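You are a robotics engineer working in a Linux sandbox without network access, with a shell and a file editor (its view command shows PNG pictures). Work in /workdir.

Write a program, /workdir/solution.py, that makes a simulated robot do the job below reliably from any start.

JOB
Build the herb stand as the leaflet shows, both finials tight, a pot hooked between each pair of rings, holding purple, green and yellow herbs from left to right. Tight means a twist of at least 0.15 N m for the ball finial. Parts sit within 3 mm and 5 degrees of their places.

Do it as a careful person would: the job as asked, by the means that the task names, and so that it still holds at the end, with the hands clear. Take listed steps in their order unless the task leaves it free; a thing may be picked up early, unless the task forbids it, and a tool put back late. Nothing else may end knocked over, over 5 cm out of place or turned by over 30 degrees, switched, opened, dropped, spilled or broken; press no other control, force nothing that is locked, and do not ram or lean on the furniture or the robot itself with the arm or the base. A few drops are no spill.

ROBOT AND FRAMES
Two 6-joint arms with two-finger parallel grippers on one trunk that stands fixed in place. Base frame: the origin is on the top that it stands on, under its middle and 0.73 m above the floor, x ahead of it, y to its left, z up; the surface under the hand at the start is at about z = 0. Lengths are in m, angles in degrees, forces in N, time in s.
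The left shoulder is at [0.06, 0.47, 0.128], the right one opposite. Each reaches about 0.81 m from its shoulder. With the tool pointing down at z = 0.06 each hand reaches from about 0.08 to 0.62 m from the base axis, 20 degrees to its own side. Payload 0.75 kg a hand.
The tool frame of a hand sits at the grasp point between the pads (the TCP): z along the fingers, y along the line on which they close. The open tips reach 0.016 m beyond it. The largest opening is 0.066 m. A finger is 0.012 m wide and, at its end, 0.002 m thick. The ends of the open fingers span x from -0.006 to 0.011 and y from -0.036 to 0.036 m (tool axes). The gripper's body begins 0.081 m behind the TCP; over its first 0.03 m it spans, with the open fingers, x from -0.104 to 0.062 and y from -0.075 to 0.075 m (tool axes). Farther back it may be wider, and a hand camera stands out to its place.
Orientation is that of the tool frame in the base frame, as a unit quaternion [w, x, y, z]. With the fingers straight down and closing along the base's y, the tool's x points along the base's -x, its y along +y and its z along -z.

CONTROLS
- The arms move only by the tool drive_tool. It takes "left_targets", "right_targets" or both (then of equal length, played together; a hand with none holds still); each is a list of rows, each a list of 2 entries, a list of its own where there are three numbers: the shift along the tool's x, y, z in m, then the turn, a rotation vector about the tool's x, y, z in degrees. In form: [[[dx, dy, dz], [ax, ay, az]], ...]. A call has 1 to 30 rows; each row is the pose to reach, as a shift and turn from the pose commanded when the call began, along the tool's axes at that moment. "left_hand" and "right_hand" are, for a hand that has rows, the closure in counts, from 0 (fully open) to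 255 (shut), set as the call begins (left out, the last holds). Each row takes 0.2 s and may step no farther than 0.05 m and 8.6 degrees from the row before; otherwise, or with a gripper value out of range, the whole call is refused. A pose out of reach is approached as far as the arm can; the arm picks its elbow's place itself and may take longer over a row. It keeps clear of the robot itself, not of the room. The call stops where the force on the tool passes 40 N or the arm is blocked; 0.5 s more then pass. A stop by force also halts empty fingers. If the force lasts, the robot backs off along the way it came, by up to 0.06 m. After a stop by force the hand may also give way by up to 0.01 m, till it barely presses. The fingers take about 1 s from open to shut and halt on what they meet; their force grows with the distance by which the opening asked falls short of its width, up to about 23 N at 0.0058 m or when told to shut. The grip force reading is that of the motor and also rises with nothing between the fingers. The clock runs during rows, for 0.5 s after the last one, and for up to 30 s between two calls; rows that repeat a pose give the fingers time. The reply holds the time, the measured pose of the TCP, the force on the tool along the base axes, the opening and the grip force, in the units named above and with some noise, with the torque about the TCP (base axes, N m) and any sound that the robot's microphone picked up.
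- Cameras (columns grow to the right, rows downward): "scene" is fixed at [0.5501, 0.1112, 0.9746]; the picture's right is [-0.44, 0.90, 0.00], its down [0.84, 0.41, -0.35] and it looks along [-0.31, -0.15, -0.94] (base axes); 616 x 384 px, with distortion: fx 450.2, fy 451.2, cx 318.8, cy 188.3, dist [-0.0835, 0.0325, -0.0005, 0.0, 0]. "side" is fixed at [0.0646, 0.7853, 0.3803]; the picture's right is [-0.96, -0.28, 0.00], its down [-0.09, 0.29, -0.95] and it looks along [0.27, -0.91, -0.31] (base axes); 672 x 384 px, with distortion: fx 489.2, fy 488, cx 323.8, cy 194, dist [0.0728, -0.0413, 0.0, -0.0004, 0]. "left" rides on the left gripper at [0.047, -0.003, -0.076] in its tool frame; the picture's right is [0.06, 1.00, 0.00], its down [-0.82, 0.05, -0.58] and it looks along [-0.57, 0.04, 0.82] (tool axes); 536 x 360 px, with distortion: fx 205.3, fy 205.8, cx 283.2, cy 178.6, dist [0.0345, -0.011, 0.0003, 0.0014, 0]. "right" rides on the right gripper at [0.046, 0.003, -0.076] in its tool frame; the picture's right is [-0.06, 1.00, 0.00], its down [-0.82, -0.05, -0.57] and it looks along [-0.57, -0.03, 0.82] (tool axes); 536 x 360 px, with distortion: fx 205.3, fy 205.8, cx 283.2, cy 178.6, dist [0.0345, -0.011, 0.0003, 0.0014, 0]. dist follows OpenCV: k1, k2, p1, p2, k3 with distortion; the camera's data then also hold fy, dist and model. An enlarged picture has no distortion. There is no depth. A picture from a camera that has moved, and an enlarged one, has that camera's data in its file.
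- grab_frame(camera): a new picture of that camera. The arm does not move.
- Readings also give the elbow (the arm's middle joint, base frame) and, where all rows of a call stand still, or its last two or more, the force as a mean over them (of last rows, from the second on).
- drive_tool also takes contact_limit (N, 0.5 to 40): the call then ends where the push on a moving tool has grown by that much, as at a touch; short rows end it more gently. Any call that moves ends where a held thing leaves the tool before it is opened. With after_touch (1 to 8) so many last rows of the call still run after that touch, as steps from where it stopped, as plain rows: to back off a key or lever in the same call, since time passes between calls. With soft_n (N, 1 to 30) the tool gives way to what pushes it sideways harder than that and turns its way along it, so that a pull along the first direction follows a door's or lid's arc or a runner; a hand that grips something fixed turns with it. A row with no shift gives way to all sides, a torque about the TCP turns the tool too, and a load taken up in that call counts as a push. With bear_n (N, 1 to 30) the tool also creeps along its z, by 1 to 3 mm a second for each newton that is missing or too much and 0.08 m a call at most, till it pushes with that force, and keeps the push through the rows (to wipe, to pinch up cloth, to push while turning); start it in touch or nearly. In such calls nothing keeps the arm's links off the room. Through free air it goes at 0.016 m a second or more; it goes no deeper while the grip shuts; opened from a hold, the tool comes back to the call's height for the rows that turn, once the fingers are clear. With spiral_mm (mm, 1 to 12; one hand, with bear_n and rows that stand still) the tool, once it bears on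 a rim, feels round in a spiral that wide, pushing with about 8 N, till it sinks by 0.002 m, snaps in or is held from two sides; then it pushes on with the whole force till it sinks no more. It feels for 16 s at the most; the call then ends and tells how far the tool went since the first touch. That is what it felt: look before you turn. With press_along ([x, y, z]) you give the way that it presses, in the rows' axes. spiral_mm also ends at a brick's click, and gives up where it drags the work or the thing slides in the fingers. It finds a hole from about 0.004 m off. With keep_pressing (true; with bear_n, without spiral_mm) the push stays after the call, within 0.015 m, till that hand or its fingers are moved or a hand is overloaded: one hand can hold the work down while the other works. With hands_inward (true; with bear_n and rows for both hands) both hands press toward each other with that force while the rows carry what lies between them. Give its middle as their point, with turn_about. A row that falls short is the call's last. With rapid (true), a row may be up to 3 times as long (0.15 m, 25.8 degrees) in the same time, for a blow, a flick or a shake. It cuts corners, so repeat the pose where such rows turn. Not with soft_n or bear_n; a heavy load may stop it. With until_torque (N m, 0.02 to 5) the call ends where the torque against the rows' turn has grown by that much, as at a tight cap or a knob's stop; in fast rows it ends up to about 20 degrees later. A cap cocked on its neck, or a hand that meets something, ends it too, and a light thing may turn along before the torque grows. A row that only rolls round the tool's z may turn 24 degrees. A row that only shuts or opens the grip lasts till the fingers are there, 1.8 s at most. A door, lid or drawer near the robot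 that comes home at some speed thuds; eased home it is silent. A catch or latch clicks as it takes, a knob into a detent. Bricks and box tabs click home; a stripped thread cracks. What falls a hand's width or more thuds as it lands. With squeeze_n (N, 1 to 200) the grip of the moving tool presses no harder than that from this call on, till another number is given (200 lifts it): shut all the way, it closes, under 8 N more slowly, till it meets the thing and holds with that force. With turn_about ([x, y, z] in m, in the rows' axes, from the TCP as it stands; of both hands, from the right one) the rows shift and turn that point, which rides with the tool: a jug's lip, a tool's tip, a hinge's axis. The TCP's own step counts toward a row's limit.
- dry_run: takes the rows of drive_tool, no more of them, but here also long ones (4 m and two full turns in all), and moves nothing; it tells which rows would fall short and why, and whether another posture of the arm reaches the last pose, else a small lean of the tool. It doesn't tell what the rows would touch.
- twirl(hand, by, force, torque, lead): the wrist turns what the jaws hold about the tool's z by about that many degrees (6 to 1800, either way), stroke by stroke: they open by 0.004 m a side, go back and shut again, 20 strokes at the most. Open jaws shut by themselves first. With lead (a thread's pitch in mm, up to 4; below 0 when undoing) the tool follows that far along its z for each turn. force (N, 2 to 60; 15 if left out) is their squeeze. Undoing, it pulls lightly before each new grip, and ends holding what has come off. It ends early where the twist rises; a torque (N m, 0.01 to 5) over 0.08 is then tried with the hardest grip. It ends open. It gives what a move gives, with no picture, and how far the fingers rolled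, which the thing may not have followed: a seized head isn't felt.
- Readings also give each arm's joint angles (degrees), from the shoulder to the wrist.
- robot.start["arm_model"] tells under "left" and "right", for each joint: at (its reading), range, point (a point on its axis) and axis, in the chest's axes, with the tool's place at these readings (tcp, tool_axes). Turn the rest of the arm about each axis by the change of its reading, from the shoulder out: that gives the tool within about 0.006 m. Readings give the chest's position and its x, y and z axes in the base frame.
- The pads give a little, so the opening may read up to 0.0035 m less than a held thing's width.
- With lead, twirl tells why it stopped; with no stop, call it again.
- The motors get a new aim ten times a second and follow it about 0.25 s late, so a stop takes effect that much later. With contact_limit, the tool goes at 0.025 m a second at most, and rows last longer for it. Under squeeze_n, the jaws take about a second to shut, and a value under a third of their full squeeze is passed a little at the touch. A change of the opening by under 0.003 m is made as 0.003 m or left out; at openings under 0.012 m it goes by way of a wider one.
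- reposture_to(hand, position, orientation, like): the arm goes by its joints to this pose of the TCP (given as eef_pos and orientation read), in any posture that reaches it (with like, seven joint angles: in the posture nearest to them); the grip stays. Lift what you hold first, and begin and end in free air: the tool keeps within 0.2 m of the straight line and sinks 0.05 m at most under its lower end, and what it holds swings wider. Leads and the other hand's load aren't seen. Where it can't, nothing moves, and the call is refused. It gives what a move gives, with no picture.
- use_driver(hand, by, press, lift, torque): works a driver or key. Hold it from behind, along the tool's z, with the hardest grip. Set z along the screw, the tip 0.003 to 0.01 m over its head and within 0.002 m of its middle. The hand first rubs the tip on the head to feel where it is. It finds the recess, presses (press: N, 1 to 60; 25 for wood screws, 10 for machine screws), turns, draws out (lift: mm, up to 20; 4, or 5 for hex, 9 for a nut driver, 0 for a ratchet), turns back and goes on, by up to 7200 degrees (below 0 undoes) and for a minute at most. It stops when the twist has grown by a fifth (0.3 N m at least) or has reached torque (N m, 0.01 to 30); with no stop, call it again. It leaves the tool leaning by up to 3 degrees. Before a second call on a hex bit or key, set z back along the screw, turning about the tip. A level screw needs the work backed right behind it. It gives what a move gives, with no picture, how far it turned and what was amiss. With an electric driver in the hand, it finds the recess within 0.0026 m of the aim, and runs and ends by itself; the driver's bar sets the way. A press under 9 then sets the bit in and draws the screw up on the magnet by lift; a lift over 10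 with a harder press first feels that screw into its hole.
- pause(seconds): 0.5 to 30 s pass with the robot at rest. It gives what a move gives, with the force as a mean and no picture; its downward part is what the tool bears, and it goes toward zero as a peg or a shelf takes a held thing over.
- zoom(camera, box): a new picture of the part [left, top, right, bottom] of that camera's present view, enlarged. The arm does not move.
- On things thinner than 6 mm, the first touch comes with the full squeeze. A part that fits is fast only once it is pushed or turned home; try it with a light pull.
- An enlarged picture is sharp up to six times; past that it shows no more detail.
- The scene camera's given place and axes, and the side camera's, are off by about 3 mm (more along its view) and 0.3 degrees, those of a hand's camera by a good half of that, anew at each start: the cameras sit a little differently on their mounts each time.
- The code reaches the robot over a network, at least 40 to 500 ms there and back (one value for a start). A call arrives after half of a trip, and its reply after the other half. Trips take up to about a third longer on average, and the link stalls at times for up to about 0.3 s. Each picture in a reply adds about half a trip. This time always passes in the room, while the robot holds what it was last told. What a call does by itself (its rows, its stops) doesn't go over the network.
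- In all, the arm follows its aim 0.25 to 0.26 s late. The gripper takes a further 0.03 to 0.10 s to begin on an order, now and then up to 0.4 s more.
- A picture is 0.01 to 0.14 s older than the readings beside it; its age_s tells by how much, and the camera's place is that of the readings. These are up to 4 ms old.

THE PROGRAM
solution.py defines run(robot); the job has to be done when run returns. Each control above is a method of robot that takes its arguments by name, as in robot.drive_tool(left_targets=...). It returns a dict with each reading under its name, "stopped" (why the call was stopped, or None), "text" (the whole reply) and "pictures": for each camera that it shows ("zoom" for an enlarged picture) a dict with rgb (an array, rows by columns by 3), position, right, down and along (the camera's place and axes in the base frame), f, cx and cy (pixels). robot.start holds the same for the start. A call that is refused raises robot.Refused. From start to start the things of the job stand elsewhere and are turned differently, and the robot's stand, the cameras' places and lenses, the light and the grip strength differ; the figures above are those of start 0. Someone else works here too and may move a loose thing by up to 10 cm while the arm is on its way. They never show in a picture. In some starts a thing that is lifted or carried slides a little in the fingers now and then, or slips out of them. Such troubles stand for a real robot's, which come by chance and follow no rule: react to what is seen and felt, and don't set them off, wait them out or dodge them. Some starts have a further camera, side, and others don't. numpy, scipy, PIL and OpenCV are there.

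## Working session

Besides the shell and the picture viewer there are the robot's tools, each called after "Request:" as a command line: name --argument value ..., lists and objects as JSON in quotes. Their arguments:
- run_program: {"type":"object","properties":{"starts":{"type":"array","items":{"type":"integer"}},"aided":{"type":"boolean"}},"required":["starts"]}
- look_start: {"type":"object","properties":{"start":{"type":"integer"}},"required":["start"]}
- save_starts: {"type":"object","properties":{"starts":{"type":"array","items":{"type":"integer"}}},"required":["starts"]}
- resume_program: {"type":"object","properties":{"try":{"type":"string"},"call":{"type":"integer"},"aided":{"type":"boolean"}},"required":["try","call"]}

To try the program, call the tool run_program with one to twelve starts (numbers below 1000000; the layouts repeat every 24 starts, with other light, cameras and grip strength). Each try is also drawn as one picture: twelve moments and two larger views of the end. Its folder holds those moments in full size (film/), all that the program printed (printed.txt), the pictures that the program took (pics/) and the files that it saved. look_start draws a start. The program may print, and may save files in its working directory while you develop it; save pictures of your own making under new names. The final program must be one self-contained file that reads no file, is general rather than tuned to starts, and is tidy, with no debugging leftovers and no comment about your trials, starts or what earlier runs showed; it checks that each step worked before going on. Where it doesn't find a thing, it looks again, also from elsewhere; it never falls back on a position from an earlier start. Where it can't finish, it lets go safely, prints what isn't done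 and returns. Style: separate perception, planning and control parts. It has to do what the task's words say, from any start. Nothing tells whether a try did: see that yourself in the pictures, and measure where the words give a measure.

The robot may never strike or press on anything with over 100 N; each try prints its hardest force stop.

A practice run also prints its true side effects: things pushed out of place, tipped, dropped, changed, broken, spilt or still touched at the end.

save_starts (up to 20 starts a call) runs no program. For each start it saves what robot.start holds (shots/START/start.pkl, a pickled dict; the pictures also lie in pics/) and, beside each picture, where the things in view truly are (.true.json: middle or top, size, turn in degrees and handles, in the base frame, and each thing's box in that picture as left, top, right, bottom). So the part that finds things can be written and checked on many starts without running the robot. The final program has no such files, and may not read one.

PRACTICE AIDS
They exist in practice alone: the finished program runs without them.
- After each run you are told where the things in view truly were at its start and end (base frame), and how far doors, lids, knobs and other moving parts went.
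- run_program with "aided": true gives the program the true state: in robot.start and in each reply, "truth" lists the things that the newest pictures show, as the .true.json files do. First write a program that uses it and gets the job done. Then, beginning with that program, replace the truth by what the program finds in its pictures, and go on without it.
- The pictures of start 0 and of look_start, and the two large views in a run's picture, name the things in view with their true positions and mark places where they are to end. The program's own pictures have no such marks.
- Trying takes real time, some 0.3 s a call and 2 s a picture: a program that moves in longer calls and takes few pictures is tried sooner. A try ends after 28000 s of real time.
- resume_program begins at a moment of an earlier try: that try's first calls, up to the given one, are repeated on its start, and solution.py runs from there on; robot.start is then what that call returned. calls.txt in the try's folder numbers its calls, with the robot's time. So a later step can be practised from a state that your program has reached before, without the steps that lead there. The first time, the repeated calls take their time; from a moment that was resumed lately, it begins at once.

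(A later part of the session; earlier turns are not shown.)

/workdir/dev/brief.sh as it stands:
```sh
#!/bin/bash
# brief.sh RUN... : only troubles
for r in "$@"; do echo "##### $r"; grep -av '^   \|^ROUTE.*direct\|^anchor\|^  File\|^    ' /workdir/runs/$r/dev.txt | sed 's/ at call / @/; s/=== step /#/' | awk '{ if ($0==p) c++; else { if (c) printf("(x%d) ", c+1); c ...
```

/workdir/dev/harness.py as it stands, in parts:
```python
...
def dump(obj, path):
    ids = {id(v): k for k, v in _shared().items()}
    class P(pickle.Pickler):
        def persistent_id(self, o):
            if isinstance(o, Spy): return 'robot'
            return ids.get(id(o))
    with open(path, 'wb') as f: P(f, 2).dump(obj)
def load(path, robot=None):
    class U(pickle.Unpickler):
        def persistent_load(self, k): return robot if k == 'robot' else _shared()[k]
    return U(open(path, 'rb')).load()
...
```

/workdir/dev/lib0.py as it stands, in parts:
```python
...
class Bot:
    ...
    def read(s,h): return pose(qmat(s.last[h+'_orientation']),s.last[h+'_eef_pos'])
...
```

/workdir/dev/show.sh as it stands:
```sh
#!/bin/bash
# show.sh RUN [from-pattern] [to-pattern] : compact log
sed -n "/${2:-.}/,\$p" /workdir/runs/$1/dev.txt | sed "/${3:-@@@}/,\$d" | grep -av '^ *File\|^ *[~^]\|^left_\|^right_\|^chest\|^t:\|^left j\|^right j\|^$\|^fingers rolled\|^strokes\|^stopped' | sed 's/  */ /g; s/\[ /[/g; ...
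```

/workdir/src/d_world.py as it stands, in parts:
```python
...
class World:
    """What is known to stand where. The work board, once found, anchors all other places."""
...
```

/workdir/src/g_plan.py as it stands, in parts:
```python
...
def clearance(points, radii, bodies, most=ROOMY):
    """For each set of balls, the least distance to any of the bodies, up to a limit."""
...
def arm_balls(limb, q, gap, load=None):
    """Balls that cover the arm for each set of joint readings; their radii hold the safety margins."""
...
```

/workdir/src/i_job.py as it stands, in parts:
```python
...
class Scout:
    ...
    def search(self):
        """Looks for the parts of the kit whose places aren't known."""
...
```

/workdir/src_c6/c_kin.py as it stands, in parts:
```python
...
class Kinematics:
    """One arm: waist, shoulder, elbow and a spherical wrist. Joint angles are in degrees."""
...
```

```bash
cd /workdir && cat dev/script.py dev/t25.py dev/replay.py dev/pic.py; W=200 dev/show.sh 027_start25 "step 11" | head -60
```

```text
def compare(job, spy):
    w = job.world
    truth = spy.start.get('truth')
    if not truth: return
    T = {t['name']: t for t in truth}; f = np.array(T['herb stand foot']['centre']) * [1, 1, 0]; off = w.board.world[:3, 3] - f
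    print('anchor off', off * 1000, heading(w.board.world[:3, 0]), 'leaflet', None if w.leaflet is None else (w.leaflet.world[:2, 3] - off[:2] - T['leaflet']['centre'][:2]) * 1000)
    for p in w.parts:
        t = min(truth, key=lambda t: np.linalg.norm(p.middle - off - t['centre']))
        print('  ', p.name, '~', t['name'], np.round((p.middle - off - t['centre']) * 1000, 1), 'yaw', round(wrap(heading(p.world[:3, 0]) - t['yaw'] - 90)) if p.kind in (POTS, SQUARE_RAILS, ROUND_RAILS) else '', 'tilt', round(angle_between(p.world[:3, 2], Z)), t['tilt'], {k: round(v, 2) for k, v in (getattr(p, 'bloom', None) or {}).items()} or '')
def script(job, spy, first):
    last = CONF.get('last', 99)
    try:
        if first == 0:
            checkpoint(job, 0); job.scout.survey()
            with contextlib.suppress(Exception): compare(job, spy)
        for k, seat in enumerate(job.leaflet_steps(), 1):
            if k < first: seat.part = job.seats[k - 1].part; continue
            job.seats = job.seats[:k - 1]
            checkpoint(job, k)
            if k > last: return
            print(f'=== step {k} {seat.name} at call {spy.n} t {spy.t}')
            job.seats.append(seat); job.fill(seat)
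        checkpoint(job, k + 1)
    except Trouble as t:
        print('STOPPED', t)
    job.stand_back(); print('UNDONE', job.undone())
"""t25.py RUN a b hand key: compact readings"""
import pickle,sys,numpy as np
log=pickle.load(open(f'/workdir/runs/{sys.argv[1]}/log.pkl','rb'))
a,b=int(sys.argv[2]),int(sys.argv[3]); h=sys.argv[4]; key=sys.argv[5] if len(sys.argv)>5 else '@'
for n,name,kw,r in log:
    if a<=n<=b:
        T=[(np.round(np.array(t['centre'])*1000).astype(int).tolist(),t.get('tilt'),t.get('yaw')) for t in (r.get('truth') or []) if key in t['name']]
        if name=='drive_tool':
            k=[k for k in kw if 'targets' in k][0]; last=kw[k][-1]
            print(n,k[0],len(kw[k]),np.round(np.array(last[0])*1000,1).tolist(),np.round(last[1],1).tolist(),{a:b for a,b in kw.items() if a!=k} or '','->',np.round(np.array(r[h+'_eef_pos'])*1000,1).tolist(),'F',r[h+'_ft_force'],'T',r[h+'_torque'],'gap',r[h+'_finger_gap'],'q6',r[h+'_joint angles'][6],(r['stopped'] or '')[:60])
        elif T and name=='grab_frame' or (T and os.environ.get('Z') if (os:=__import__('os')) else 0): print(n,name,kw.get('camera'),T)
"""replay.py RUN [checkpoint number]: runs the current code on the recorded replies"""
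import sys,glob,os,shutil
for f in sorted(glob.glob('/workdir/src/*.py'))+['/workdir/dev/harness.py']: exec(compile(open(f).read(),f,'exec'))
def restore(run_,k):
    rp=Replay(pickle.load(open(f'{run_}/log.pkl','rb')),0); SPY[0]=rp
    job,first,rp.n=load(glob.glob(f'{run_}/ck{k:02d}_*.pkl')[0],rp)
    OUT[0]='/workdir/v/rp'; shutil.rmtree(OUT[0],ignore_errors=True); os.makedirs(OUT[0])
    return job,rp,first
if __name__=='__main__' and len(sys.argv)>1 and 'replay' in sys.argv[0]:
    job,rp,first=restore(sys.argv[1],int(sys.argv[2]))
    if len(sys.argv)>3: CONF['last']=int(sys.argv[3])
    script(job,rp,first)
"""pic.py RUN out cols scale gamma calls... : montage of raw pictures of these calls"""
import sys,pickle,cv2,numpy as np
log={e[0]:e for e in pickle.load(open(f'/workdir/runs/{sys.argv[1]}/log.pkl','rb'))}
out,cols,sc,g=sys.argv[2],int(sys.argv[3]),float(sys.argv[4]),float(sys.argv[5]); ims=[]
for n in map(int,sys.argv[6:]):
    p=list(log[n][3]['pictures'].values())[0]; im=cv2.imdecode(p['rgb'],1)[...,::-1]
    im=cv2.resize((255*(im/255)**g).astype(np.uint8),None,fx=sc,fy=sc,interpolation=cv2.INTER_CUBIC); cv2.putText(im,str(n),(5,20),0,.7,(255,0,255),2); ims.append(im)
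H,W=max(i.shape[0] for i in ims),max(i.shape[1] for i in ims); rows=-(-len(ims)//cols); M=np.zeros((H*rows,W*cols,3),np.uint8)
for k,im in enumerate(ims): M[k//cols*H:k//cols*H+im.shape[0],k%cols*W:k%cols*W+im.shape[1]]=im
cv2.imwrite(out,M)
=== step 11 purple herb at call 904 t 1256.8
 [906] foot [-0.4 0.7 -0. ] r[-0. -0. 0.1] scene says [-0.2 0.4 -0. ] r[-0. -0. -0.1] 0.79
ROUTE purple herb at [193. -379. 60.] tilt 1 spare 1.0: ('right', 4, 1.8, 'direct')
 [912] r d1.3/0.46 m 0.70 | purple herb 0.98/121 d2.4/0.4 E(-0.7 1.2 -0.6 t1/0)
 [915] r d1.1/0.27 m 0.58 | purple herb 0.96/69 d0.5/0.3 E(-0.6 1.7 -0.5 t1/0)
 settle 6.2/11.9 -> 0.89/6.2 in 12
 gripped 43.4 32.1
 [930] r d0.7/0.15 m 0.68 | purple herb 0.99/71 d1.4/1.1 E(-0.1 0.4 1.1 t1/1)
 watcher True [66. 236. 135.]
 [937] r d1.0/0.70 l d1.0/0.09 m 0.93 | purple herb 0.87/326 d2.4/0.2 E(-0.5 -0.1 2.6 t2/3) | pot 0.85/323 d0.4/0.6
 settle 7.8/3.0 -> 1.29/1.0 in 4
 [946] missed purple herb: 0.21/289
 [946] missed pot: 0.53/179
 [946] r d0.7/0.18 l d0.4/0.11 m 0.93 | purple herb UNSEEN E(6.2 2.6 1.4 t1/19) | pot UNSEEN
 [950] missed purple herb: 0.40/186
 [950] missed pot: 0.53/182
 [950] r d0.1/0.00 l d0.2/0.06 m 0.94 | purple herb UNSEEN E(6.2 2.5 1.5 t1/19) | pot UNSEEN
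purple herb: the purple herb is not to be seen in the right hand
 [954] foot [-0.2 0.4 -0. ] r[-0. -0. -0.] scene says [-0. 0.5 -0. ] r[-0. -0. -0.1] 1.00
 [955] presence green herb None
ROUTE purple herb held [254. 61. 240.] tilt 2 spare 1.0: ('right', 4, 2.4, 'direct')
 watcher True [56. 196. 187.]
 [962] missed purple herb: 0.44/158
 [962] missed pot: 0.28/185
 [962] r d0.8/0.13 l d0.3/0.22 m 0.90 | purple herb UNSEEN E(13.5 2.4 -3.5 t8/39) | pot UNSEEN
 [966] missed purple herb: 0.45/152
 [966] missed pot: 0.25/182
 [966] r d0.2/0.05 l d0.4/0.02 m 0.90 | purple herb UNSEEN E(12.4 2.3 -3.6 t8/39) | pot UNSEEN
purple herb: the purple herb is not to be seen in the right hand
 [970] foot [0. 0.3 -0. ] r[-0. -0. -0.] scene says [-0.7 0.1 -0. ] r[-0. -0. 0.] 0.98
 [971] presence green herb None
ROUTE purple herb held [227. 55. 252.] tilt 1 spare 1.0: ('right', 4, 2.6, 'via [141. -34. 8.] tilt 0')
 [973] drive_tool: stops so far: 1, the hardest at 40 N | stopped in row 7 (right hand): the force on the tool passed its limit at 40 N (the readings are from after the stop); the commanded pose is no
purple herb: the right arm was stopped: stopped in row 7 (right hand): the force on the tool passed its limit at 40 N (the readings are from after the stop); the commanded pose is now the measured one
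 [974] drive_tool: stops so far: 2, the hardest at 50 N | stopped in row 6 (right hand): the force on the tool passed its limit at 50 N (the readings are from after the stop); the commanded pose is no
purple herb: the right arm was stopped: stopped in row 6 (right hand): the force on the tool passed its limit at 50 N (the readings are from after the stop); the commanded pose is now the measured one
 [975] drive_tool: stops so far: 3, the hardest at 50 N | stopped in row 4 (right hand): the force on the tool passed its limit at 45 N (the readings are from after the stop); the commanded pose is no
purple herb: the right arm was stopped: stopped in row 4 (right hand): the force on the tool passed its limit at 45 N (the readings are from after the stop); the commanded pose is now the measured one
 [976] drive_tool: stops so far: 4, the hardest at 53 N | stopped in row 4 (right hand): the force on the tool passed its limit at 53 N (the readings are from after the stop); the commanded pose is no
purple herb: the right arm was stopped: stopped in row 4 (right hand): the force on the tool passed its limit at 53 N (the readings are from after the stop); the commanded pose is now the measured one
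 [977] drive_tool: stops so far: 5, the hardest at 53 N | stopped in row 4 (right hand): the force on the tool passed its limit at 52 N (the readings are from after the stop); the commanded pose is no
purple herb: the right arm was stopped: stopped in row 4 (right hand): the force on the tool passed its limit at 52 N (the readings are from after the stop); the commanded pose is now the measured one
 [978] drive_tool: stops so far: 6, the hardest at 53 N | stopped in row 4 (right hand): the force on the tool passed its limit at 49 N (the readings are from after the stop); the commanded pose is no
purple herb: the right arm was stopped: stopped in row 4 (right hand): the force on the tool passed its limit at 49 N (the readings are from after the stop); the commanded pose is now the measured one
 [979] drive_tool: stops so far: 7, the hardest at 53 N | stopped in row 4 (right hand): the force on the tool passed its limit at 48 N (the readings are from after the stop); the commanded pose is no
purple herb: the right arm was stopped: stopped in row 4 (right hand): the force on the tool passed its limit at 48 N (the readings are from after the stop); the commanded pose is now the measured one
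 [980] drive_tool: stops so far: 8, the hardest at 53 N | stopped in row 4 (right hand): the force on the tool passed its limit at 51 N (the readings are from after the stop); the commanded pose is no
purple herb: the right arm was stopped: stopped in row 4 (right hand): the force on the tool passed its limit at 51 N (the readings are from after the stop); the commanded pose is now the measured one
 [981] drive_tool: stops so far: 9, the hardest at 53 N | stopped in row 4 (right hand): the force on the tool passed its limit at 51 N (the readings are from after the stop); the commanded pose is no
purple herb: the right arm was stopped: stopped in row 4 (right hand): the force on the tool passed its limit at 51 N (the readings are from after the stop); the commanded pose is now the measured one
 [982] drive_tool: stops so far: 10, the hardest at 53 N | stopped in row 4 (right hand): the force on the tool passed its limit at 51 N (the readings are from after the stop); the commanded pose is n
purple herb: the right arm was stopped: stopped in row 4 (right hand): the force on the tool passed its limit at 51 N (the readings are from after the stop); the commanded pose is now the measured one
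 [983] drive_tool: stops so far: 11, the hardest at 53 N | stopped in row 4 (right hand): the force on the tool passed its limit at 51 N (the readings are from after the stop); the commanded pose is n
purple herb: the right arm was stopped: stopped in row 4 (right hand): the force on the tool passed its limit at 51 N (the readings are from after the stop); the commanded pose is now the measured one
purple herb: a move of the right arm was refused: row 19 steps farther than a row can; nothing moved
purple herb: a move of the right arm was refused: row 23 steps farther than a row can; nothing moved
purple herb: a move of the right arm was refused: row 23 steps farther than a row can; nothing moved
STOPPED the purple herb could not be fitted
 [986] drive_tool: stops so far: 12, the hardest at 53 N | stopped in row 3 (right hand): the force on the tool passed its limit at 43 N (the readings are from after the stop); the commanded pose is n
the right arm was stopped: stopped in row 3 (right hand): the force on the tool passed its limit at 43 N (the readings are from after the stop); the commanded pose is now the measured one
```

```bash
cd /workdir && W=200 dev/show.sh 027_start27 "step 11" | head -24; echo; W=200 dev/show.sh 027_start33 "step 11" | head -50
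```

```text
=== step 11 purple herb at call 816 t 1245.5
 [818] foot [-0. 0.3 0. ] r[-0. -0. -0.1] scene says [-0.1 -0.1 0. ] r[-0. -0. -0.1] 1.00
ROUTE purple herb at [146. -348. 60.] tilt 0 spare 1.0: ('right', 4, 1.9, 'direct')
 [825] r d1.0/0.23 m 0.88 | purple herb 0.99/156 d2.1/0.9 E(-0.1 0.0 0.6 t1/0)
 [828] r d1.0/0.11 m 0.80 | purple herb 0.93/70 d0.2/0.3 E(-0.2 0.2 0.7 t1/0)
 settle 6.0/14.9 -> 5.49/13.9 in 12
 gripped 42.5 28.1
 [843] r d1.8/0.32 m 0.84 | purple herb 0.95/42 d1.2/0.9 E(0.7 0.8 3.3 t4/3)
 [845] drive_tool: stops so far: 1, the hardest at 42 N | stopped in row 3 (right hand): the force on the tool passed its limit at 42 N (the readings are from after the stop); the commanded pose is no
purple herb: the right arm was stopped: stopped in row 3 (right hand): the force on the tool passed its limit at 42 N (the readings are from after the stop); the commanded pose is now the measured one
purple herb: the right arm has no clear way
purple herb: the right arm has no clear way
purple herb: the right arm has no clear way
purple herb: the right arm has no clear way
purple herb: the right arm has no clear way
purple herb: the right arm has no clear way
purple herb: the right arm has no clear way
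purple herb: the right arm has no clear way
purple herb: the right arm has no clear way
purple herb: the right arm has no clear way
purple herb: the right arm has no clear way
purple herb: the right arm has no clear way
purple herb: the right arm has no clear way
purple herb: the right arm has no clear way

=== step 11 purple herb at call 1008 t 1275.5
 [1010] foot [-0.2 0.5 0. ] r[-0. -0. -0.1] scene says [-0.2 0.1 0. ] r[-0. -0. -0.1] 0.99
ROUTE purple herb at [127. -343. 60.] tilt 1 spare 1.0: ('right', 4, 2.6, 'direct')
 [1017] r d0.8/0.27 m 0.83 | purple herb 0.92/104 d0.6/1.1 E(-1.1 0.1 -0.1 t0/0)
 [1020] r d0.7/0.22 m 0.55 | purple herb 0.89/62 d0.1/0.2 E(-1.1 0.0 -0.2 t0/0)
 settle 2.8/7.1 -> 1.05/7.1 in 12
 gripped 42.5 32.2
 [1035] r d0.6/0.17 m 0.82 | purple herb 0.95/62 d2.0/1.2 E(0.4 0.1 1.7 t2/2)
 watcher True [66. 237. 127.]
 [1042] missed pot: 0.28/173
 [1042] r d0.7/0.08 l d1.3/0.27 m 0.94 | purple herb 0.94/269 d7.3/21.1 E(-0.2 0.7 0.2 t23/23) | pot UNSEEN
 settle 12.1/11.4 -> 1.76/1.2 in 6
 [1052] missed purple herb: 0.31/143
 [1052] missed pot: 0.58/97
 [1052] r d0.6/0.20 l d0.6/0.15 m 0.96 | purple herb UNSEEN E(6.4 7.0 -3.5 t1/21) | pot UNSEEN
 [1055] missed purple herb: 0.46/175
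 [1055] r d0.8/0.07 l d0.5/0.09 m 0.97 | purple herb UNSEEN E(6.2 7.4 -4.1 t1/21) | pot 0.60/97 d0.8/0.5
purple herb: the purple herb is not to be seen in the right hand
 [1059] foot [-0.2 0. 0. ] r[-0. -0. -0.] scene says [-0.4 -0. 0. ] r[-0. -0. -0.1] 0.99
ROUTE purple herb held [510. -152. 290.] tilt 24 spare 1.0: ('right', 4, 3.1, 'direct')
 watcher True [-63. 235. 133.]
 [1066] missed purple herb: 0.46/135
 [1066] r d0.4/0.03 l d0.8/0.18 m 0.91 | purple herb UNSEEN E(9.8 1.0 -2.5 t17/18) | pot UNSEEN
 [1069] missed purple herb: 0.48/192
 [1069] r d0.1/0.01 l d0.4/0.03 m 0.94 | purple herb UNSEEN E(9.8 1.0 -2.4 t17/18) | pot UNSEEN
purple herb: the purple herb is not to be seen in the right hand
 [1073] foot [-0.3 0. 0. ] r[-0. -0. -0.] scene says [-0.4 0. 0. ] r[-0. -0. -0.1] 0.99
ROUTE purple herb held [275. -264. 171.] tilt 40 spare 1.0: ('right', 4, 4.0, 'via [148. -86. 8.] tilt 0')
purple herb: a move of the right arm was refused: row 9 steps farther than a row can; nothing moved
 [1076] drive_tool: the right upper arm leant on something, up to 60 N | hardest press of base, trunk or arm so far: 60 N | stops so far: 1 | stopped in row 9 (right hand): the arm was blocked (upper 
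purple herb: the right arm was stopped: stopped in row 9 (right hand): the arm was blocked (upper arm on something outside); the commanded pose is now the measured one
 [1077] drive_tool: the right upper arm leant on something, up to 39 N | hardest press of base, trunk or arm so far: 60 N | stops so far: 2 | stopped in row 4 (right hand): the arm was blocked (upper 
purple herb: the right arm was stopped: stopped in row 4 (right hand): the arm was blocked (upper arm on something outside); the commanded pose is now the measured one
 [1078] drive_tool: the right upper arm leant on something, up to 56 N | hardest press of base, trunk or arm so far: 60 N | stops so far: 3 | stopped in row 4 (right hand): the arm was blocked (upper 
purple herb: the right arm was stopped: stopped in row 4 (right hand): the arm was blocked (upper arm on something outside); the commanded pose is now the measured one
 [1079] drive_tool: the right upper arm leant on something, up to 39 N | hardest press of base, trunk or arm so far: 60 N | stops so far: 4, the hardest at 40 N | stopped in row 6 (right hand): the fo
purple herb: the right arm was stopped: stopped in row 6 (right hand): the force on the tool passed its limit at 40 N (the readings are from after the stop); the commanded pose is now the measured one
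purple herb: the right arm has no clear way
purple herb: the right arm has no clear way
purple herb: the right arm has no clear way
purple herb: the right arm has no clear way
purple herb: the right arm has no clear way
purple herb: the right arm has no clear way
purple herb: the right arm has no clear way
purple herb: the right arm has no clear way
purple herb: the right arm has no clear way
STOPPED the purple herb could not be fitted
there is no place to set the purple herb down
there is no place to set the purple herb down
there is no place to set the purple herb down
```

```bash
cd /workdir && cat > dev/t31.py <<'E'
"""t31.py RUN a b hand: joints and extra text"""
import pickle,sys,numpy as np
log=pickle.load(open(f'/workdir/runs/{sys.argv[1]}/log.pkl','rb'))
a,b=int(sys.argv[2]),int(sys.argv[3]); h=sys.argv[4]
for n,name,kw,r in log:
    if a<=n<=b and name=='drive_tool' and h+'_targets' in kw:
        txt=' | '.join(l for l in r.get('text','').split('\n') if not l.startswith(('left_','right_','chest','t:','left joints','right joints')))
        last=kw[h+'_targets'][-1]
        print(n,len(kw[h+'_targets']),np.round(np.array(last[0])*1000).astype(int).tolist(),np.round(np.array(r[h+'_eef_pos'])*1000,1).tolist(),r[h+'_joint angles'],r[h+'_ft_force'],txt[:260])
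E
python3 dev/t31.py 027_start27 819 845 right; python3 dev/t31.py 027_start33 1012 1024 right;  python3 dev/t31.py 027_start25 908 920 right; python3 -c "
import pickle
s=pickle.load(open('shots/0/start.pkl','rb')); print(s['arm_model']['right']['range'])"
```

```text
822 25 [143, 85, 135] [203.4, -373.5, 163.3] [19.5, -20.7, 0.0, 127.0, 12.5, 94.6, -122.2] [3.7, 0.6, 1.9] 
823 5 [-17, 11, 30] [172.7, -367.8, 142.1] [22.2, -21.7, 0.0, 133.5, 15.1, 92.6, -143.8] [4.0, 0.6, 1.0] 
826 2 [4, -4, 0] [173.2, -365.2, 139.0] [22.2, -19.0, 0.0, 133.0, 15.8, 93.3, -143.8] [-3.7, -1.1, -1.0] 
827 5 [0, -1, 59] [150.7, -360.0, 101.9] [25.1, -19.6, 0.0, 141.2, 17.9, 84.2, -143.0] [1.3, -0.8, 1.8] right hand out of reach, approached as far as the arm can: row 4 (row 4: the arm would meet the robot's body; short by 0.005 m and 0.0 degrees)
829 5 [3, -1, 16] [150.5, -360.1, 101.6] [25.1, -19.6, 0.0, 141.3, 17.9, 84.2, -143.0] [1.1, 0.4, 1.8] right hand out of reach, approached as far as the arm can: row 1 (row 1: the arm would meet the robot's body; short by 0.01 m and 1.0 degrees)
830 5 [2, -1, 10] [150.4, -360.1, 101.5] [25.1, -19.6, 0.0, 141.3, 17.9, 84.2, -143.0] [1.3, -0.1, 1.6] right hand out of reach, approached as far as the arm can: row 1 (row 1: the arm would meet the robot's body; short by 0.004 m and 1.0 degrees)
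831 5 [2, -1, 9] [150.2, -360.2, 101.4] [25.1, -19.6, 0.0, 141.3, 17.9, 84.2, -143.0] [1.8, -0.2, 2.1] right hand out of reach, approached as far as the arm can: row 1 (row 1: the arm would meet the robot's body; short by 0.004 m and 1.0 degrees)
832 5 [2, -1, 9] [150.1, -360.1, 101.3] [25.1, -19.6, 0.0, 141.4, 17.9, 84.1, -143.0] [1.1, 0.3, 1.8] right hand out of reach, approached as far as the arm can: row 1 (row 1: the arm would meet the robot's body; short by 0.004 m and 1.0 degrees)
833 5 [2, -1, 9] [150.0, -360.1, 101.2] [25.1, -19.6, 0.0, 141.4, 17.9, 84.1, -143.0] [1.8, 0.4, 2.0] right hand out of reach, approached as far as the arm can: row 1 (row 1: the arm would meet the robot's body; short by 0.004 m and 1.0 degrees)
834 5 [2, -1, 9] [149.9, -360.1, 101.1] [25.1, -19.6, 0.0, 141.4, 17.9, 84.1, -143.0] [0.8, -0.9, 1.7] right hand out of reach, approached as far as the arm can: row 1 (row 1: the arm would meet the robot's body; short by 0.003 m and 1.0 degrees)
835 5 [2, -1, 9] [149.8, -360.2, 101.1] [25.1, -19.6, 0.0, 141.4, 17.9, 84.1, -143.0] [0.7, 1.3, 1.6] right hand out of reach, approached as far as the arm can: row 1 (row 1: the arm would meet the robot's body; short by 0.004 m and 1.0 degrees)
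836 5 [2, -1, 9] [149.7, -360.2, 101.0] [25.1, -19.6, 0.0, 141.4, 17.9, 84.1, -143.0] [0.4, -0.5, 1.1] right hand out of reach, approached as far as the arm can: row 1 (row 1: the arm would meet the robot's body; short by 0.004 m and 1.0 degrees)
837 5 [2, -1, 9] [149.7, -360.2, 100.9] [25.1, -19.6, 0.0, 141.4, 17.9, 84.1, -143.0] [-0.1, 0.4, 1.6] right hand out of reach, approached as far as the arm can: row 1 (row 1: the arm would meet the robot's body; short by 0.004 m and 1.0 degrees)
838 5 [2, -1, 9] [149.6, -360.2, 100.9] [25.2, -19.6, 0.0, 141.5, 17.9, 84.1, -143.0] [0.5, -0.4, 0.0] right hand out of reach, approached as far as the arm can: row 1 (row 1: the arm would meet the robot's body; short by 0.004 m and 1.0 degrees)
839 5 [2, -1, 9] [149.5, -360.3, 100.7] [25.2, -19.5, 0.0, 141.5, 17.9, 84.1, -143.0] [1.2, -0.1, 1.2] right hand out of reach, approached as far as the arm can: row 1 (row 1: the arm would meet the robot's body; short by 0.004 m and 1.0 degrees)
840 5 [2, -2, 9] [149.5, -360.3, 100.7] [25.2, -19.5, 0.0, 141.5, 17.9, 84.1, -143.0] [-0.4, 0.6, 1.8] right hand out of reach, approached as far as the arm can: row 1 (row 1: the arm would meet the robot's body; short by 0.004 m and 1.0 degrees)
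841 5 [0, 0, 0] [148.7, -359.7, 100.8] [25.5, -19.6, 0.0, 141.5, 17.9, 84.1, -142.8] [0.0, 0.3, -0.2] 
842 4 [-5, -24, -29] [165.2, -340.1, 125.4] [26.2, -18.4, 0.0, 135.3, 20.6, 87.7, -141.8] [-2.5, -0.9, -2.3] 
844 30 [-48, -456, -15] [309.9, 83.1, 179.4] [66.3, 47.3, 0.0, 26.7, -1.9, 89.2, 5.0] [-6.2, -30.5, 15.6] 
845 6 [7, 53, 35] [306.1, 99.5, 181.9] [67.9, 49.4, 0.0, 22.9, -4.0, 87.8, 14.6] [-8.6, -31.8, 17.8] stops so far: 1, the hardest at 42 N | stopped in row 3 (right hand): the force on the tool passed its limit at 42 N (the readings are from after the stop); the commanded pose is now the measured one
1014 25 [127, 102, 125] [208.1, -339.1, 178.8] [31.5, -16.4, 0.0, 119.9, 9.9, 97.1, -115.0] [4.0, 1.6, 0.7] 
1015 9 [-37, 17, 52] [150.8, -333.3, 145.6] [40.9, -16.7, 0.0, 129.1, 12.7, 95.1, -154.8] [3.8, 3.3, 2.1] 
1018 2 [2, -1, 5] [149.5, -332.1, 141.8] [40.0, -15.5, 0.0, 129.4, 14.0, 94.9, -155.8] [0.9, 0.5, 0.6] 
1019 5 [0, 1, 54] [122.0, -340.2, 97.1] [42.7, -16.7, 0.0, 139.9, 15.5, 84.2, -155.8] [0.4, -1.1, 2.3] 
1021 5 [2, -1, 7] [119.6, -339.4, 96.3] [43.4, -16.7, 0.0, 140.2, 15.7, 84.0, -155.2] [0.9, 1.2, 0.6] right hand out of reach, approached as far as the arm can: row 3 (row 3: the arm would meet the robot's body; short by 0.004 m and 0.0 degrees)
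1022 5 [2, 1, 3] [118.7, -340.5, 96.9] [43.3, -16.8, 0.0, 140.2, 15.8, 84.4, -155.4] [1.1, 1.3, 1.1] right hand out of reach, approached as far as the arm can: row 5 (row 5: the arm would meet the robot's body; short by 0.004 m and 0.0 degrees)
1023 5 [3, 0, 3] [119.8, -340.2, 96.5] [43.0, -16.8, 0.0, 140.2, 15.8, 84.2, -155.6] [0.2, 0.8, 1.3] right hand out of reach, approached as far as the arm can: row 5 (row 5: the arm would meet the robot's body; short by 0.004 m and 0.0 degrees)
1024 5 [2, 0, 3] [119.7, -340.8, 96.7] [42.9, -16.8, 0.0, 140.2, 15.7, 84.3, -155.7] [-1.0, 1.4, 2.3] right hand out of reach, approached as far as the arm can: row 5 (row 5: the arm would meet the robot's body; short by 0.004 m and 0.0 degrees)
910 23 [149, 62, 162] [201.9, -410.6, 133.6] [-1.8, -27.4, 0.0, 138.3, 18.7, 86.1, -131.2] [2.8, 0.4, 1.2] 
913 2 [-2, -5, 1] [203.5, -406.2, 133.6] [-1.1, -27.4, 0.0, 138.4, 19.5, 85.4, -129.8] [2.1, -1.6, 1.6] 
914 5 [-4, 0, 59] [190.2, -386.2, 92.2] [5.1, -25.1, 0.0, 145.7, 21.8, 75.4, -128.8] [0.3, -0.3, 1.8] right hand out of reach, approached as far as the arm can: row 4 (row 4: the arm would meet the robot's body; short by 0.005 m and 0.0 degrees)
916 5 [0, -2, 13] [189.7, -384.5, 89.9] [5.6, -25.0, 0.0, 146.1, 22.0, 74.6, -128.6] [2.4, 0.4, 0.9] right hand out of reach, approached as far as the arm can: row 1 (row 1: the arm would meet the robot's body; short by 0.006 m and 1.0 degrees)
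917 5 [0, -2, 6] [188.9, -381.6, 87.6] [6.8, -25.3, 0.0, 146.7, 22.3, 73.3, -128.1] [2.3, -0.4, 1.4] right hand out of reach, approached as far as the arm can: row 5 (row 5: the arm would meet the robot's body; short by 0.005 m and 0.0 degrees)
918 5 [1, -1, 4] [191.0, -381.0, 86.1] [6.8, -25.1, 0.0, 146.8, 22.4, 72.4, -128.1] [0.5, -1.0, 2.3] 
919 5 [0, 1, 4] [188.4, -380.4, 87.1] [7.2, -25.5, 0.0, 146.8, 22.4, 73.1, -127.8] [1.6, 0.1, 1.0] right hand out of reach, approached as far as the arm can: row 4 (row 4: the arm would meet the robot's body; short by 0.004 m and 0.0 degrees)
920 5 [2, -1, 4] [188.3, -380.2, 87.2] [7.2, -25.5, 0.0, 146.8, 22.5, 73.0, -127.5] [0.5, -1.1, 1.7] right hand out of reach, approached as far as the arm can: row 5 (row 5: the arm would meet the robot's body; short by 0.004 m and 0.0 degrees)
[[-175.0, 175.0], [-104.0, 70.0], [0.0, 0.0], [2.0, 178.0], [-175.0, 175.0], [-105.0, 126.0], [-175.0, 175.0]]
```

```bash
cd /workdir && cat > dev/t32.py <<'E'
import pickle,sys,glob,re,numpy as np,collections
for f in sorted(glob.glob('/workdir/src/*.py')): exec(compile(open(f).read(),f,'exec'))
np.set_printoptions(linewidth=200,suppress=True,precision=1)
start=pickle.load(open('/workdir/shots/0/start.pkl','rb'))
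w=World(start)
rows=[]
for d in sorted(glob.glob('/workdir/runs/02[3-9]_start*')):
    try: log=pickle.load(open(d+'/log.pkl','rb'))
    except Exception: continue
    last=-9
    for n,name,kw,r in log:
        if name=='drive_tool':
            h=[k for k in kw if 'targets' in k][0].split('_')[0]
            q=np.array(r[h+'_joint angles'])[Kinematics.USED]
            out='out of reach' in r['text']
            rows.append((d[-11:],n,h,q,r[h+'_finger_gap'],re.search(r'\(row.*?\)',r['text']).group(0) if out else ''))
            if out:
                limb=w.limbs[h]
                c=clearance(*arm_balls(limb,q[None],r[h+'_finger_gap']),[w.plinths],0.1)[0]
                if n-last>3: print(d[-11:],n,h,q,np.array(r[h+'_eef_pos'])*1000,'clear %.1f'%(c*1000),rows[-1][-1][:110])
                last=n
pickle.dump(rows,open('/workdir/v/qs.pkl','wb'))
E
python3 dev/t32.py
```

```text
027_start25 914 right [   5.1  -25.1  145.7   21.8   75.4 -128.8] [ 190.2 -386.2   92.2] clear 16.9 (row 4: the arm would meet the robot's body; short by 0.005 m and 0.0 degrees)
027_start25 953 right [ 81.1  45.5  16.3 -32.9 101.4  51.6] [251.8  70.3 273.2] clear 100.0 (row 2: the arm is stretched; short by 0.005 m and 0.0 degrees)
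027_start25 969 right [ 83.   44.2  15.5 -31.  104.8  50.6] [226.4  64.  284.2] clear 100.0 (row 2: the arm is stretched; short by 0.007 m and 0.0 degrees)
027_start25 984 right [ 82.   -3.7 119.4 -71.7  52.  175.5] [263.9 -94.6 204. ] clear 100.0 (row 3: joint 6 at its end (1 is at the shoulder)
027_start25 993 right [ 175.3   12.    81.  -164.8  111.7 -102.2] [-290.6 -392.4  576. ] clear 100.0 (row 16: joint 1 at its end (1 is at the shoulder)
027_start25 1019 right [ 114.1   70.6   35.1 -165.2  104.3  -64.1] [-137.7   93.1  283.6] clear 33.1 (row 18: joint 2 at its end (1 is at the shoulder)
027_start27 827 right [  25.1  -19.6  141.2   17.9   84.2 -143. ] [ 150.7 -360.   101.9] clear 24.3 (row 4: the arm would meet the robot's body; short by 0.005 m and 0.0 degrees)
027_start30 1088 right [ -8.  -26.3 149.1  -5.4  59.6 -96.9] [ 220.9 -509.1   62.2] clear 18.0 (row 3: the arm would meet the robot's body; short by 0.015 m and 0.0 degrees)
027_start33 1021 right [  43.4  -16.7  140.2   15.7   84.  -155.2] [ 119.6 -339.4   96.3] clear 34.5 (row 3: the arm would meet the robot's body; short by 0.004 m and 0.0 degrees)
027_start33 1036 right [ 68.9  40.9  15.8  -2.  113.6 -26.5] [255.5  18.5 283.7] clear 100.0 (row 28: the arm is stretched; short by 0.006 m and 2.0 degrees)
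027_start33 1058 right [ 45.2  41.   14.1 -26.7 103.2  19.3] [ 509.8 -141.2  317.9] clear 100.0 (row 14: the arm is stretched; short by 0.028 m and 4.0 degrees)
```

```bash
cd /workdir && dev/brief.sh 027_start30 027_start32 027_start24 027_start28 027_start29 027_start31 027_start34 027_start35 | cut -c1-200
```

```text
##### 027_start30
#1 @38 | #2 @97 | #3 @154 | #4 @371 | #5 @453 | #6 @529 | 
finial: the finial is not where it was
SEARCH [551] {'finial': 1}
#7 @664 | #8 @778 | #9 @829 | #10 @874 | 
pot: the left arm can't reach that far
ROUTE pot held [323. 418. 255.] tilt 11 spare 1.0: ('left', 31, 2.8, 'via [ 131. -139.    8.] tilt 0')
#11 @963 | 
purple herb: the right arm was stopped: stopped in row 10 (right hand): the force on the tool passed its limit at 51 N (the readings are from after th
purple herb: the right arm was stopped: stopped in row 11 (right hand): the force on the tool passed its limit at 48 N (the readings are from after th
purple herb: the right arm can't reach that far
purple herb: the right arm was stopped: stopped in row 10 (right hand): the force on the tool passed its limit at 58 N (the readings are from after th
#12 @1042 | #13 @1080 | 
ROUTE yellow herb at [ 223. -496.   23.] tilt 86 spare 1.0: ('right', 12, 7.7, 'via [177.  24.  27.] tilt 86')
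yellow herb: the yellow herb was not caught
yellow herb: the right arm has no clear way
(x15) 
STOPPED the yellow herb could not be fitted
UNDONE ('yellow herb',)
calls 1104 t 1501.7 real 3005 {'drive_tool': 1954, 'grab_frame': 305, 'zoom': 524}
   [969] drive_tool: stops so far: 1, the hardest at 51 N | stopped in row 10 (right hand): the force on the tool passed its limit
   [975] drive_tool: stops so far: 2, the hardest at 51 N | stopped in row 11 (right hand): the force on the tool passed its limit
   [991] drive_tool: stops so far: 3, the hardest at 58 N | stopped in row 10 (right hand): the force on the tool passed its limit
##### 027_start32
#1 @40 | #2 @98 | #3 @153 | #4 @322 | #5 @452 | #6 @532 | #7 @630 | 
finial: the left arm has no clear way
finial: the right arm has no clear way
(x15) 
STOPPED the finial could not be fitted
UNDONE ('right finial', 'left pot', 'middle pot', 'right pot', 'purple herb', 'green herb', 'yellow herb')
calls 671 t 1101.8 real 2319 {'drive_tool': 1383, 'grab_frame': 274, 'zoom': 501}
##### 027_start24
#1 @35 | #2 @91 | #3 @145 | #4 @234 | #5 @346 | #6 @437 | 
ROUTE finial at [314. 257.  21.] tilt 87 spare 1.0: ('left', 12, 8.2, 'via [203. -95.  21.] tilt 87')
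ROUTE finial at [190. -82.  21.] tilt 87 spare 1.0: ('right', 9, 5.1, 'via [190. -82.   8.] tilt 0')
#7 @619 | #8 @723 | #9 @778 | #10 @830 | #11 @881 | #12 @929 | #13 @976 | 
UNDONE ()
calls 1016 t 1641.9 real 3210 {'drive_tool': 2123, 'grab_frame': 342, 'zoom': 575}
##### 027_start28
#1 @37 | #2 @100 | #3 @169 | #4 @392 | #5 @486 | #6 @546 | #7 @659 | 
ROUTE finial at [ 284. -205.   22.] tilt 87 spare 1.0: None
ROUTE finial at [ 284. -205.   22.] tilt 87 spare 0.5: ('right', 13, 12.3, 'via [ 191. -182.   21.] tilt 87')
ROUTE finial at [ 173. -180.   22.] tilt 87 spare 1.0: ('right', 3, 4.6, 'via [173. -82.   8.] tilt 0')
#8 @829 | 
pot: the pot is not where it was
SEARCH [848] {'pot': 1}
#9 @907 | #10 @950 | #11 @996 | #12 @1043 | #13 @1081 | 
UNDONE ()
calls 1121 t 1364.8 real 2907 {'drive_tool': 1953, 'grab_frame': 308, 'zoom': 460}
##### 027_start29
#1 @41 | #2 @97 | #3 @180 | #4 @245 | #5 @357 | #6 @441 | #7 @546 | #8 @660 | #9 @736 | #10 @782 | #11 @830 | #12 @872 | #13 @917 | 
UNDONE ()
calls 959 t 1189.5 real 2591 {'drive_tool': 1740, 'grab_frame': 266, 'zoom': 430}
##### 027_start31
#1 @31 | #2 @82 | #3 @143 | #4 @292 | #5 @424 | #6 @505 | #7 @615 | #8 @725 | #9 @775 | #10 @828 | #11 @882 | #12 @927 | #13 @966 | 
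UNDONE ()
calls 1010 t 1646.1 real 3021 {'drive_tool': 1961, 'grab_frame': 343, 'zoom': 559}
##### 027_start34
#1 @42 | #2 @108 | #3 @181 | #4 @240 | #5 @331 | #6 @419 | #7 @525 | 
finial: the finial is not where it was
SEARCH [545] {'finial': 1}
#8 @660 | #9 @710 | #10 @762 | #11 @815 | #12 @867 | #13 @905 | 
UNDONE ()
calls 952 t 1678.5 real 3202 {'drive_tool': 2035, 'grab_frame': 383, 'zoom': 642}
##### 027_start35
#1 @55 | #2 @112 | #3 @188 | #4 @319 | #5 @412 | #6 @472 | 
ROUTE finial at [279. 248.  21.] tilt 87 spare 1.0: ('left', 14, 9.2, 'via [160. -71.  21.] tilt 87')
ROUTE finial at [147. -82.  20.] tilt 87 spare 1.0: ('right', 3, 4.8, 'via [147. -84.   8.] tilt 0')
finial: the finial is not where it was
SEARCH [564] {'finial': 1}
ROUTE finial at [ 160. -141.   27.] tilt 0 spare 1.0: ('right', 6, 1.5, 'via [147.  16.   8.] tilt 0')
#7 @690 | #8 @793 | #9 @868 | #10 @915 | #11 @961 | 
ROUTE purple herb at [ 260. -433.   23.] tilt 86 spare 1.0: ('right', 11, 6.9, 'via [184. -47.  27.] tilt 86')
#12 @1032 | #13 @1078 | 
UNDONE ()
calls 1115 t 1543.5 real 3066 {'drive_tool': 1870, 'grab_frame': 298, 'zoom': 584}
```

```bash
cd /workdir && W=200 dev/show.sh 027_start30 "step 11" "step 12" | cut -c1-200| head -50; python3 dev/t31.py 027_start30 963 995 right | cut -c1-200;  W=200 dev/show.sh 027_start30 "step 13" | head -12; python3 dev/t31.py 027_start30 1082 1104 right | cut -c1-250 | head -8
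```

```text
=== step 11 purple herb at call 963 t 1281.6
 [965] foot [-0.2 0.5 0. ] r[-0. -0. -0.1] scene says [0. 0.5 0. ] r[-0. -0. -0.1] 0.99
ROUTE purple herb at [497. -348. 23.] tilt 86 spare 1.0: ('right', 2, 3.9, 'direct')
 [969] drive_tool: stops so far: 1, the hardest at 51 N | stopped in row 10 (right hand): the force on the tool passed its limit at 51 N (the readings are from after the stop); the commanded pose is n
purple herb: the right arm was stopped: stopped in row 10 (right hand): the force on the tool passed its limit at 51 N (the readings are from after the stop); the commanded pose is now the measured on
 [971] foot [-0.2 0.5 0. ] r[-0. -0. -0.1] scene says [0. 0.5 0. ] r[-0. -0. -0.1] 0.97
ROUTE purple herb at [497. -348. 23.] tilt 86 spare 1.0: ('right', 2, 5.4, 'direct')
 [975] drive_tool: stops so far: 2, the hardest at 51 N | stopped in row 11 (right hand): the force on the tool passed its limit at 48 N (the readings are from after the stop); the commanded pose is n
purple herb: the right arm was stopped: stopped in row 11 (right hand): the force on the tool passed its limit at 48 N (the readings are from after the stop); the commanded pose is now the measured on
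 [977] foot [-0.2 0.5 0. ] r[-0. -0. -0.1] scene says [0. 0.5 0. ] r[-0. -0. -0.1] 0.99
ROUTE purple herb at [497. -348. 23.] tilt 86 spare 1.0: ('right', 10, 6.5, 'direct')
 [984] r d3.4/0.11 m 0.98 | purple herb 0.90/179 d3.5/2.0 E(3.7 0.8 1.1 t88/88)
purple herb: the right arm can't reach that far
 [987] foot [-0.1 0.6 0. ] r[-0. -0. -0.1] scene says [0. 0.5 0. ] r[-0. -0. -0.1] 0.98
ROUTE purple herb at [500. -346. 23.] tilt 88 spare 1.0: ('right', 2, 8.0, 'direct')
 [991] drive_tool: stops so far: 3, the hardest at 58 N | stopped in row 10 (right hand): the force on the tool passed its limit at 58 N (the readings are from after the stop); the commanded pose is n
purple herb: the right arm was stopped: stopped in row 10 (right hand): the force on the tool passed its limit at 58 N (the readings are from after the stop); the commanded pose is now the measured on
 [993] foot [-0.1 0.6 0. ] r[-0. -0. -0.1] scene says [0. 0.5 0. ] r[-0. -0. -0.1] 0.99
ROUTE purple herb at [500. -346. 23.] tilt 88 spare 1.0: ('right', 10, 8.6, 'direct')
 [1000] r d1.8/0.20 m 0.99 | purple herb 0.95/132 d1.3/0.2 E(4.5 -0.1 1.6 t88/88)
 [1003] r d1.3/0.11 m 0.98 | purple herb 0.91/88 d0.9/0.7 E(4.7 -0.7 1.0 t89/88)
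 settle 2.4/1.9 -> 1.10/1.1 in 6
 gripped 42.5 26.3
 [1012] r d0.7/0.09 m 0.94 | purple herb 0.92/64 d4.4/1.5 E(1.2 -0.1 -0.6 t88/88)
 watcher True [-47. 181. 103.]
 [1019] r d0.9/0.08 l d1.1/0.09 m 0.91 | purple herb 0.83/311 d1.5/0.3 E(0.0 -0.4 1.4 t1/1) | pot 0.81/264 d0.3/0.1
 settle 1.8/0.0 -> 1.10/0.8 in 2
 [1026] r d0.8/0.08 l d0.2/0.07 m 0.92 | purple herb 0.78/273 d0.2/0.3 E(-0.6 -0.2 1.9 t1/1) | pot 0.87/278 d0.1/0.1
 sink 7.0 went 3.6 F [-0.5, 0.7, 1.6]
 sink 3.0 went 2.9 F [-0.4, 1.3, 1.7]
 [1032] r d1.1/0.16 l d0.1/0.06 m 0.94 | purple herb 0.96/223 d1.9/0.1 E(-0.3 -0.1 -0.4 t1/1) | pot 0.86/275 d0.2/0.1
 gate True [-6.29]
 sink 4.3 went 2.2 F [-1.2, 1.3, 4.0]
 sink 2.0 went 0.3 F [-1.3, -0.1, 5.0]
 [1041] r d1.3/0.36 l d0.3/0.11 m 0.95 | purple herb 0.80/143 d1.5/1.5 E(-0.5 0.9 -1.3 t1/1)
 SEATED True [0.16 -0.31 0.05 0.77 -1.31 -0.01]
964 20 [328, -123, -61] [341.6, -445.9, 299.8] [5.9, -11.5, 0.0, 89.0, -1.5, 105.0, 5.9] [4.6, 1.6, 2.1] 
969 12 [-214, 93, 216] [509.9, -384.4, 169.5] [5.7, 36.1, 0.0, 50.5, 12.8, 113.4, 11.7] [-5.2, -0.5, -1.4] stops so far: 1, the hardest at 51 N | stopped in row 10 (right hand): the force on the tool 
970 9 [210, -60, -69] [334.6, -450.1, 300.2] [6.4, -13.3, 0.0, 90.6, -3.2, 104.5, 5.7] [3.8, 0.1, 3.6] stops so far: 1, the hardest at 51 N
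975 13 [-215, 99, 219] [509.2, -384.5, 163.5] [5.9, 36.3, 0.0, 51.3, 12.2, 112.8, 11.8] [-6.2, -1.3, -0.9] stops so far: 2, the hardest at 51 N | stopped in row 11 (right hand): the force on the tool 
976 9 [208, -59, -73] [338.5, -448.5, 300.9] [6.3, -11.9, 0.0, 89.1, -2.7, 105.6, 6.5] [5.4, 0.2, 3.7] stops so far: 2, the hardest at 51 N
981 25 [-197, 96, 154] [529.8, -365.1, 135.0] [10.5, 48.8, 0.0, 34.5, 5.9, 120.9, -130.3] [-10.9, -1.6, -1.7] stops so far: 2, the hardest at 51 N
982 6 [19, -31, 47] [542.9, -350.4, 81.5] [11.5, 60.8, 0.0, 22.4, 7.4, 124.1, -157.5] [0.7, 0.5, 1.9] stops so far: 2, the hardest at 51 N
985 25 [-228, 115, -108] [382.6, -433.0, 285.3] [7.2, -1.2, 0.0, 80.8, -1.1, 107.2, -21.8] [6.9, 0.8, 4.5] stops so far: 2, the hardest at 51 N
986 6 [53, 9, -2] [331.3, -448.9, 295.4] [6.2, -13.7, 0.0, 91.9, -2.5, 104.3, 5.3] [4.5, 1.2, 3.4] stops so far: 2, the hardest at 51 N
991 13 [-226, 100, 213] [508.4, -383.7, 182.2] [6.0, 37.2, 0.0, 46.5, 12.7, 117.4, 14.0] [-2.0, 0.0, 4.6] stops so far: 3, the hardest at 58 N | stopped in row 10 (right hand): the force on the tool p
992 9 [199, -65, -52] [339.8, -448.8, 297.3] [6.2, -11.6, 0.0, 89.6, -2.7, 105.2, 5.7] [4.8, 0.4, 3.7] stops so far: 3, the hardest at 58 N
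=== step 13 yellow herb at call 1080 t 1462.0
 [1082] foot [0.6 0.5 0. ] r[-0. -0. -0.2] scene says [0. 0.5 0. ] r[-0. -0. -0.1] 0.98
ROUTE yellow herb at [223. -496. 23.] tilt 86 spare 1.0: ('right', 12, 7.7, 'via [177. 24. 27.] tilt 86')
 [1086] r d1.9/0.11 m 0.99 | yellow herb 0.94/213 d1.4/1.3 E(-1.1 -3.2 1.8 t87/88)
 [1089] r d0.5/0.12 m 0.98 | yellow herb 0.94/94 d0.5/0.3 E(-0.9 -3.6 1.6 t88/88)
 settle 2.6/31.4 -> 2.39/30.1 in 12
 gripped 0.0 20.4
yellow herb: the yellow herb was not caught
yellow herb: the right arm has no clear way
yellow herb: the right arm has no clear way
yellow herb: the right arm has no clear way
yellow herb: the right arm has no clear way
1084 24 [118, -54, 232] [219.6, -507.8, 83.2] [-5.8, -29.7, 0.0, 146.8, -6.8, 65.2, -93.4] [1.0, -1.0, 2.6] stops so far: 3, the hardest at 58 N
1087 2 [2, -2, -10] [218.3, -508.0, 86.0] [-7.9, -31.1, 0.0, 146.9, -5.0, 65.4, -97.7] [0.4, 0.1, -3.2] stops so far: 3, the hardest at 58 N
1088 5 [-3, 0, 57] [220.9, -509.1, 62.2] [-8.0, -26.3, 0.0, 149.1, -5.4, 59.6, -96.9] [1.0, -0.7, 3.0] right hand out of reach, approached as far as the arm can: row 3 (row 3: the arm would meet the robot's body; short by 0.015 m and 0.0 degrees) | s
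1090 5 [0, -2, 32] [220.7, -509.1, 61.8] [-8.0, -26.3, 0.0, 149.1, -5.4, 59.6, -96.9] [-0.3, -0.7, 1.9] right hand out of reach, approached as far as the arm can: row 1 (row 1: the arm would meet the robot's body; short by 0.025 m and 1.0 degrees) | 
1091 5 [0, -1, 19] [220.6, -509.1, 61.7] [-8.0, -26.3, 0.0, 149.1, -5.5, 59.6, -96.9] [0.1, 0.6, 3.0] right hand out of reach, approached as far as the arm can: row 1 (row 1: the arm would meet the robot's body; short by 0.012 m and 0.0 degrees) | st
1092 5 [0, -2, 19] [220.3, -509.4, 61.6] [-8.0, -26.3, 0.0, 149.2, -5.5, 59.6, -96.9] [1.4, 0.1, 1.8] right hand out of reach, approached as far as the arm can: row 1 (row 1: the arm would meet the robot's body; short by 0.011 m and 0.0 degrees) | st
1093 5 [0, -2, 18] [220.2, -509.4, 61.5] [-8.0, -26.2, 0.0, 149.2, -5.5, 59.6, -96.9] [0.0, 1.1, 1.4] right hand out of reach, approached as far as the arm can: row 1 (row 1: the arm would meet the robot's body; short by 0.011 m and 0.0 degrees) | st
1094 5 [0, -2, 18] [220.1, -509.4, 61.4] [-8.0, -26.2, 0.0, 149.2, -5.5, 59.6, -96.9] [0.1, 0.4, 1.1] right hand out of reach, approached as far as the arm can: row 1 (row 1: the arm would meet the robot's body; short by 0.012 m and 0.0 degrees) | st
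```

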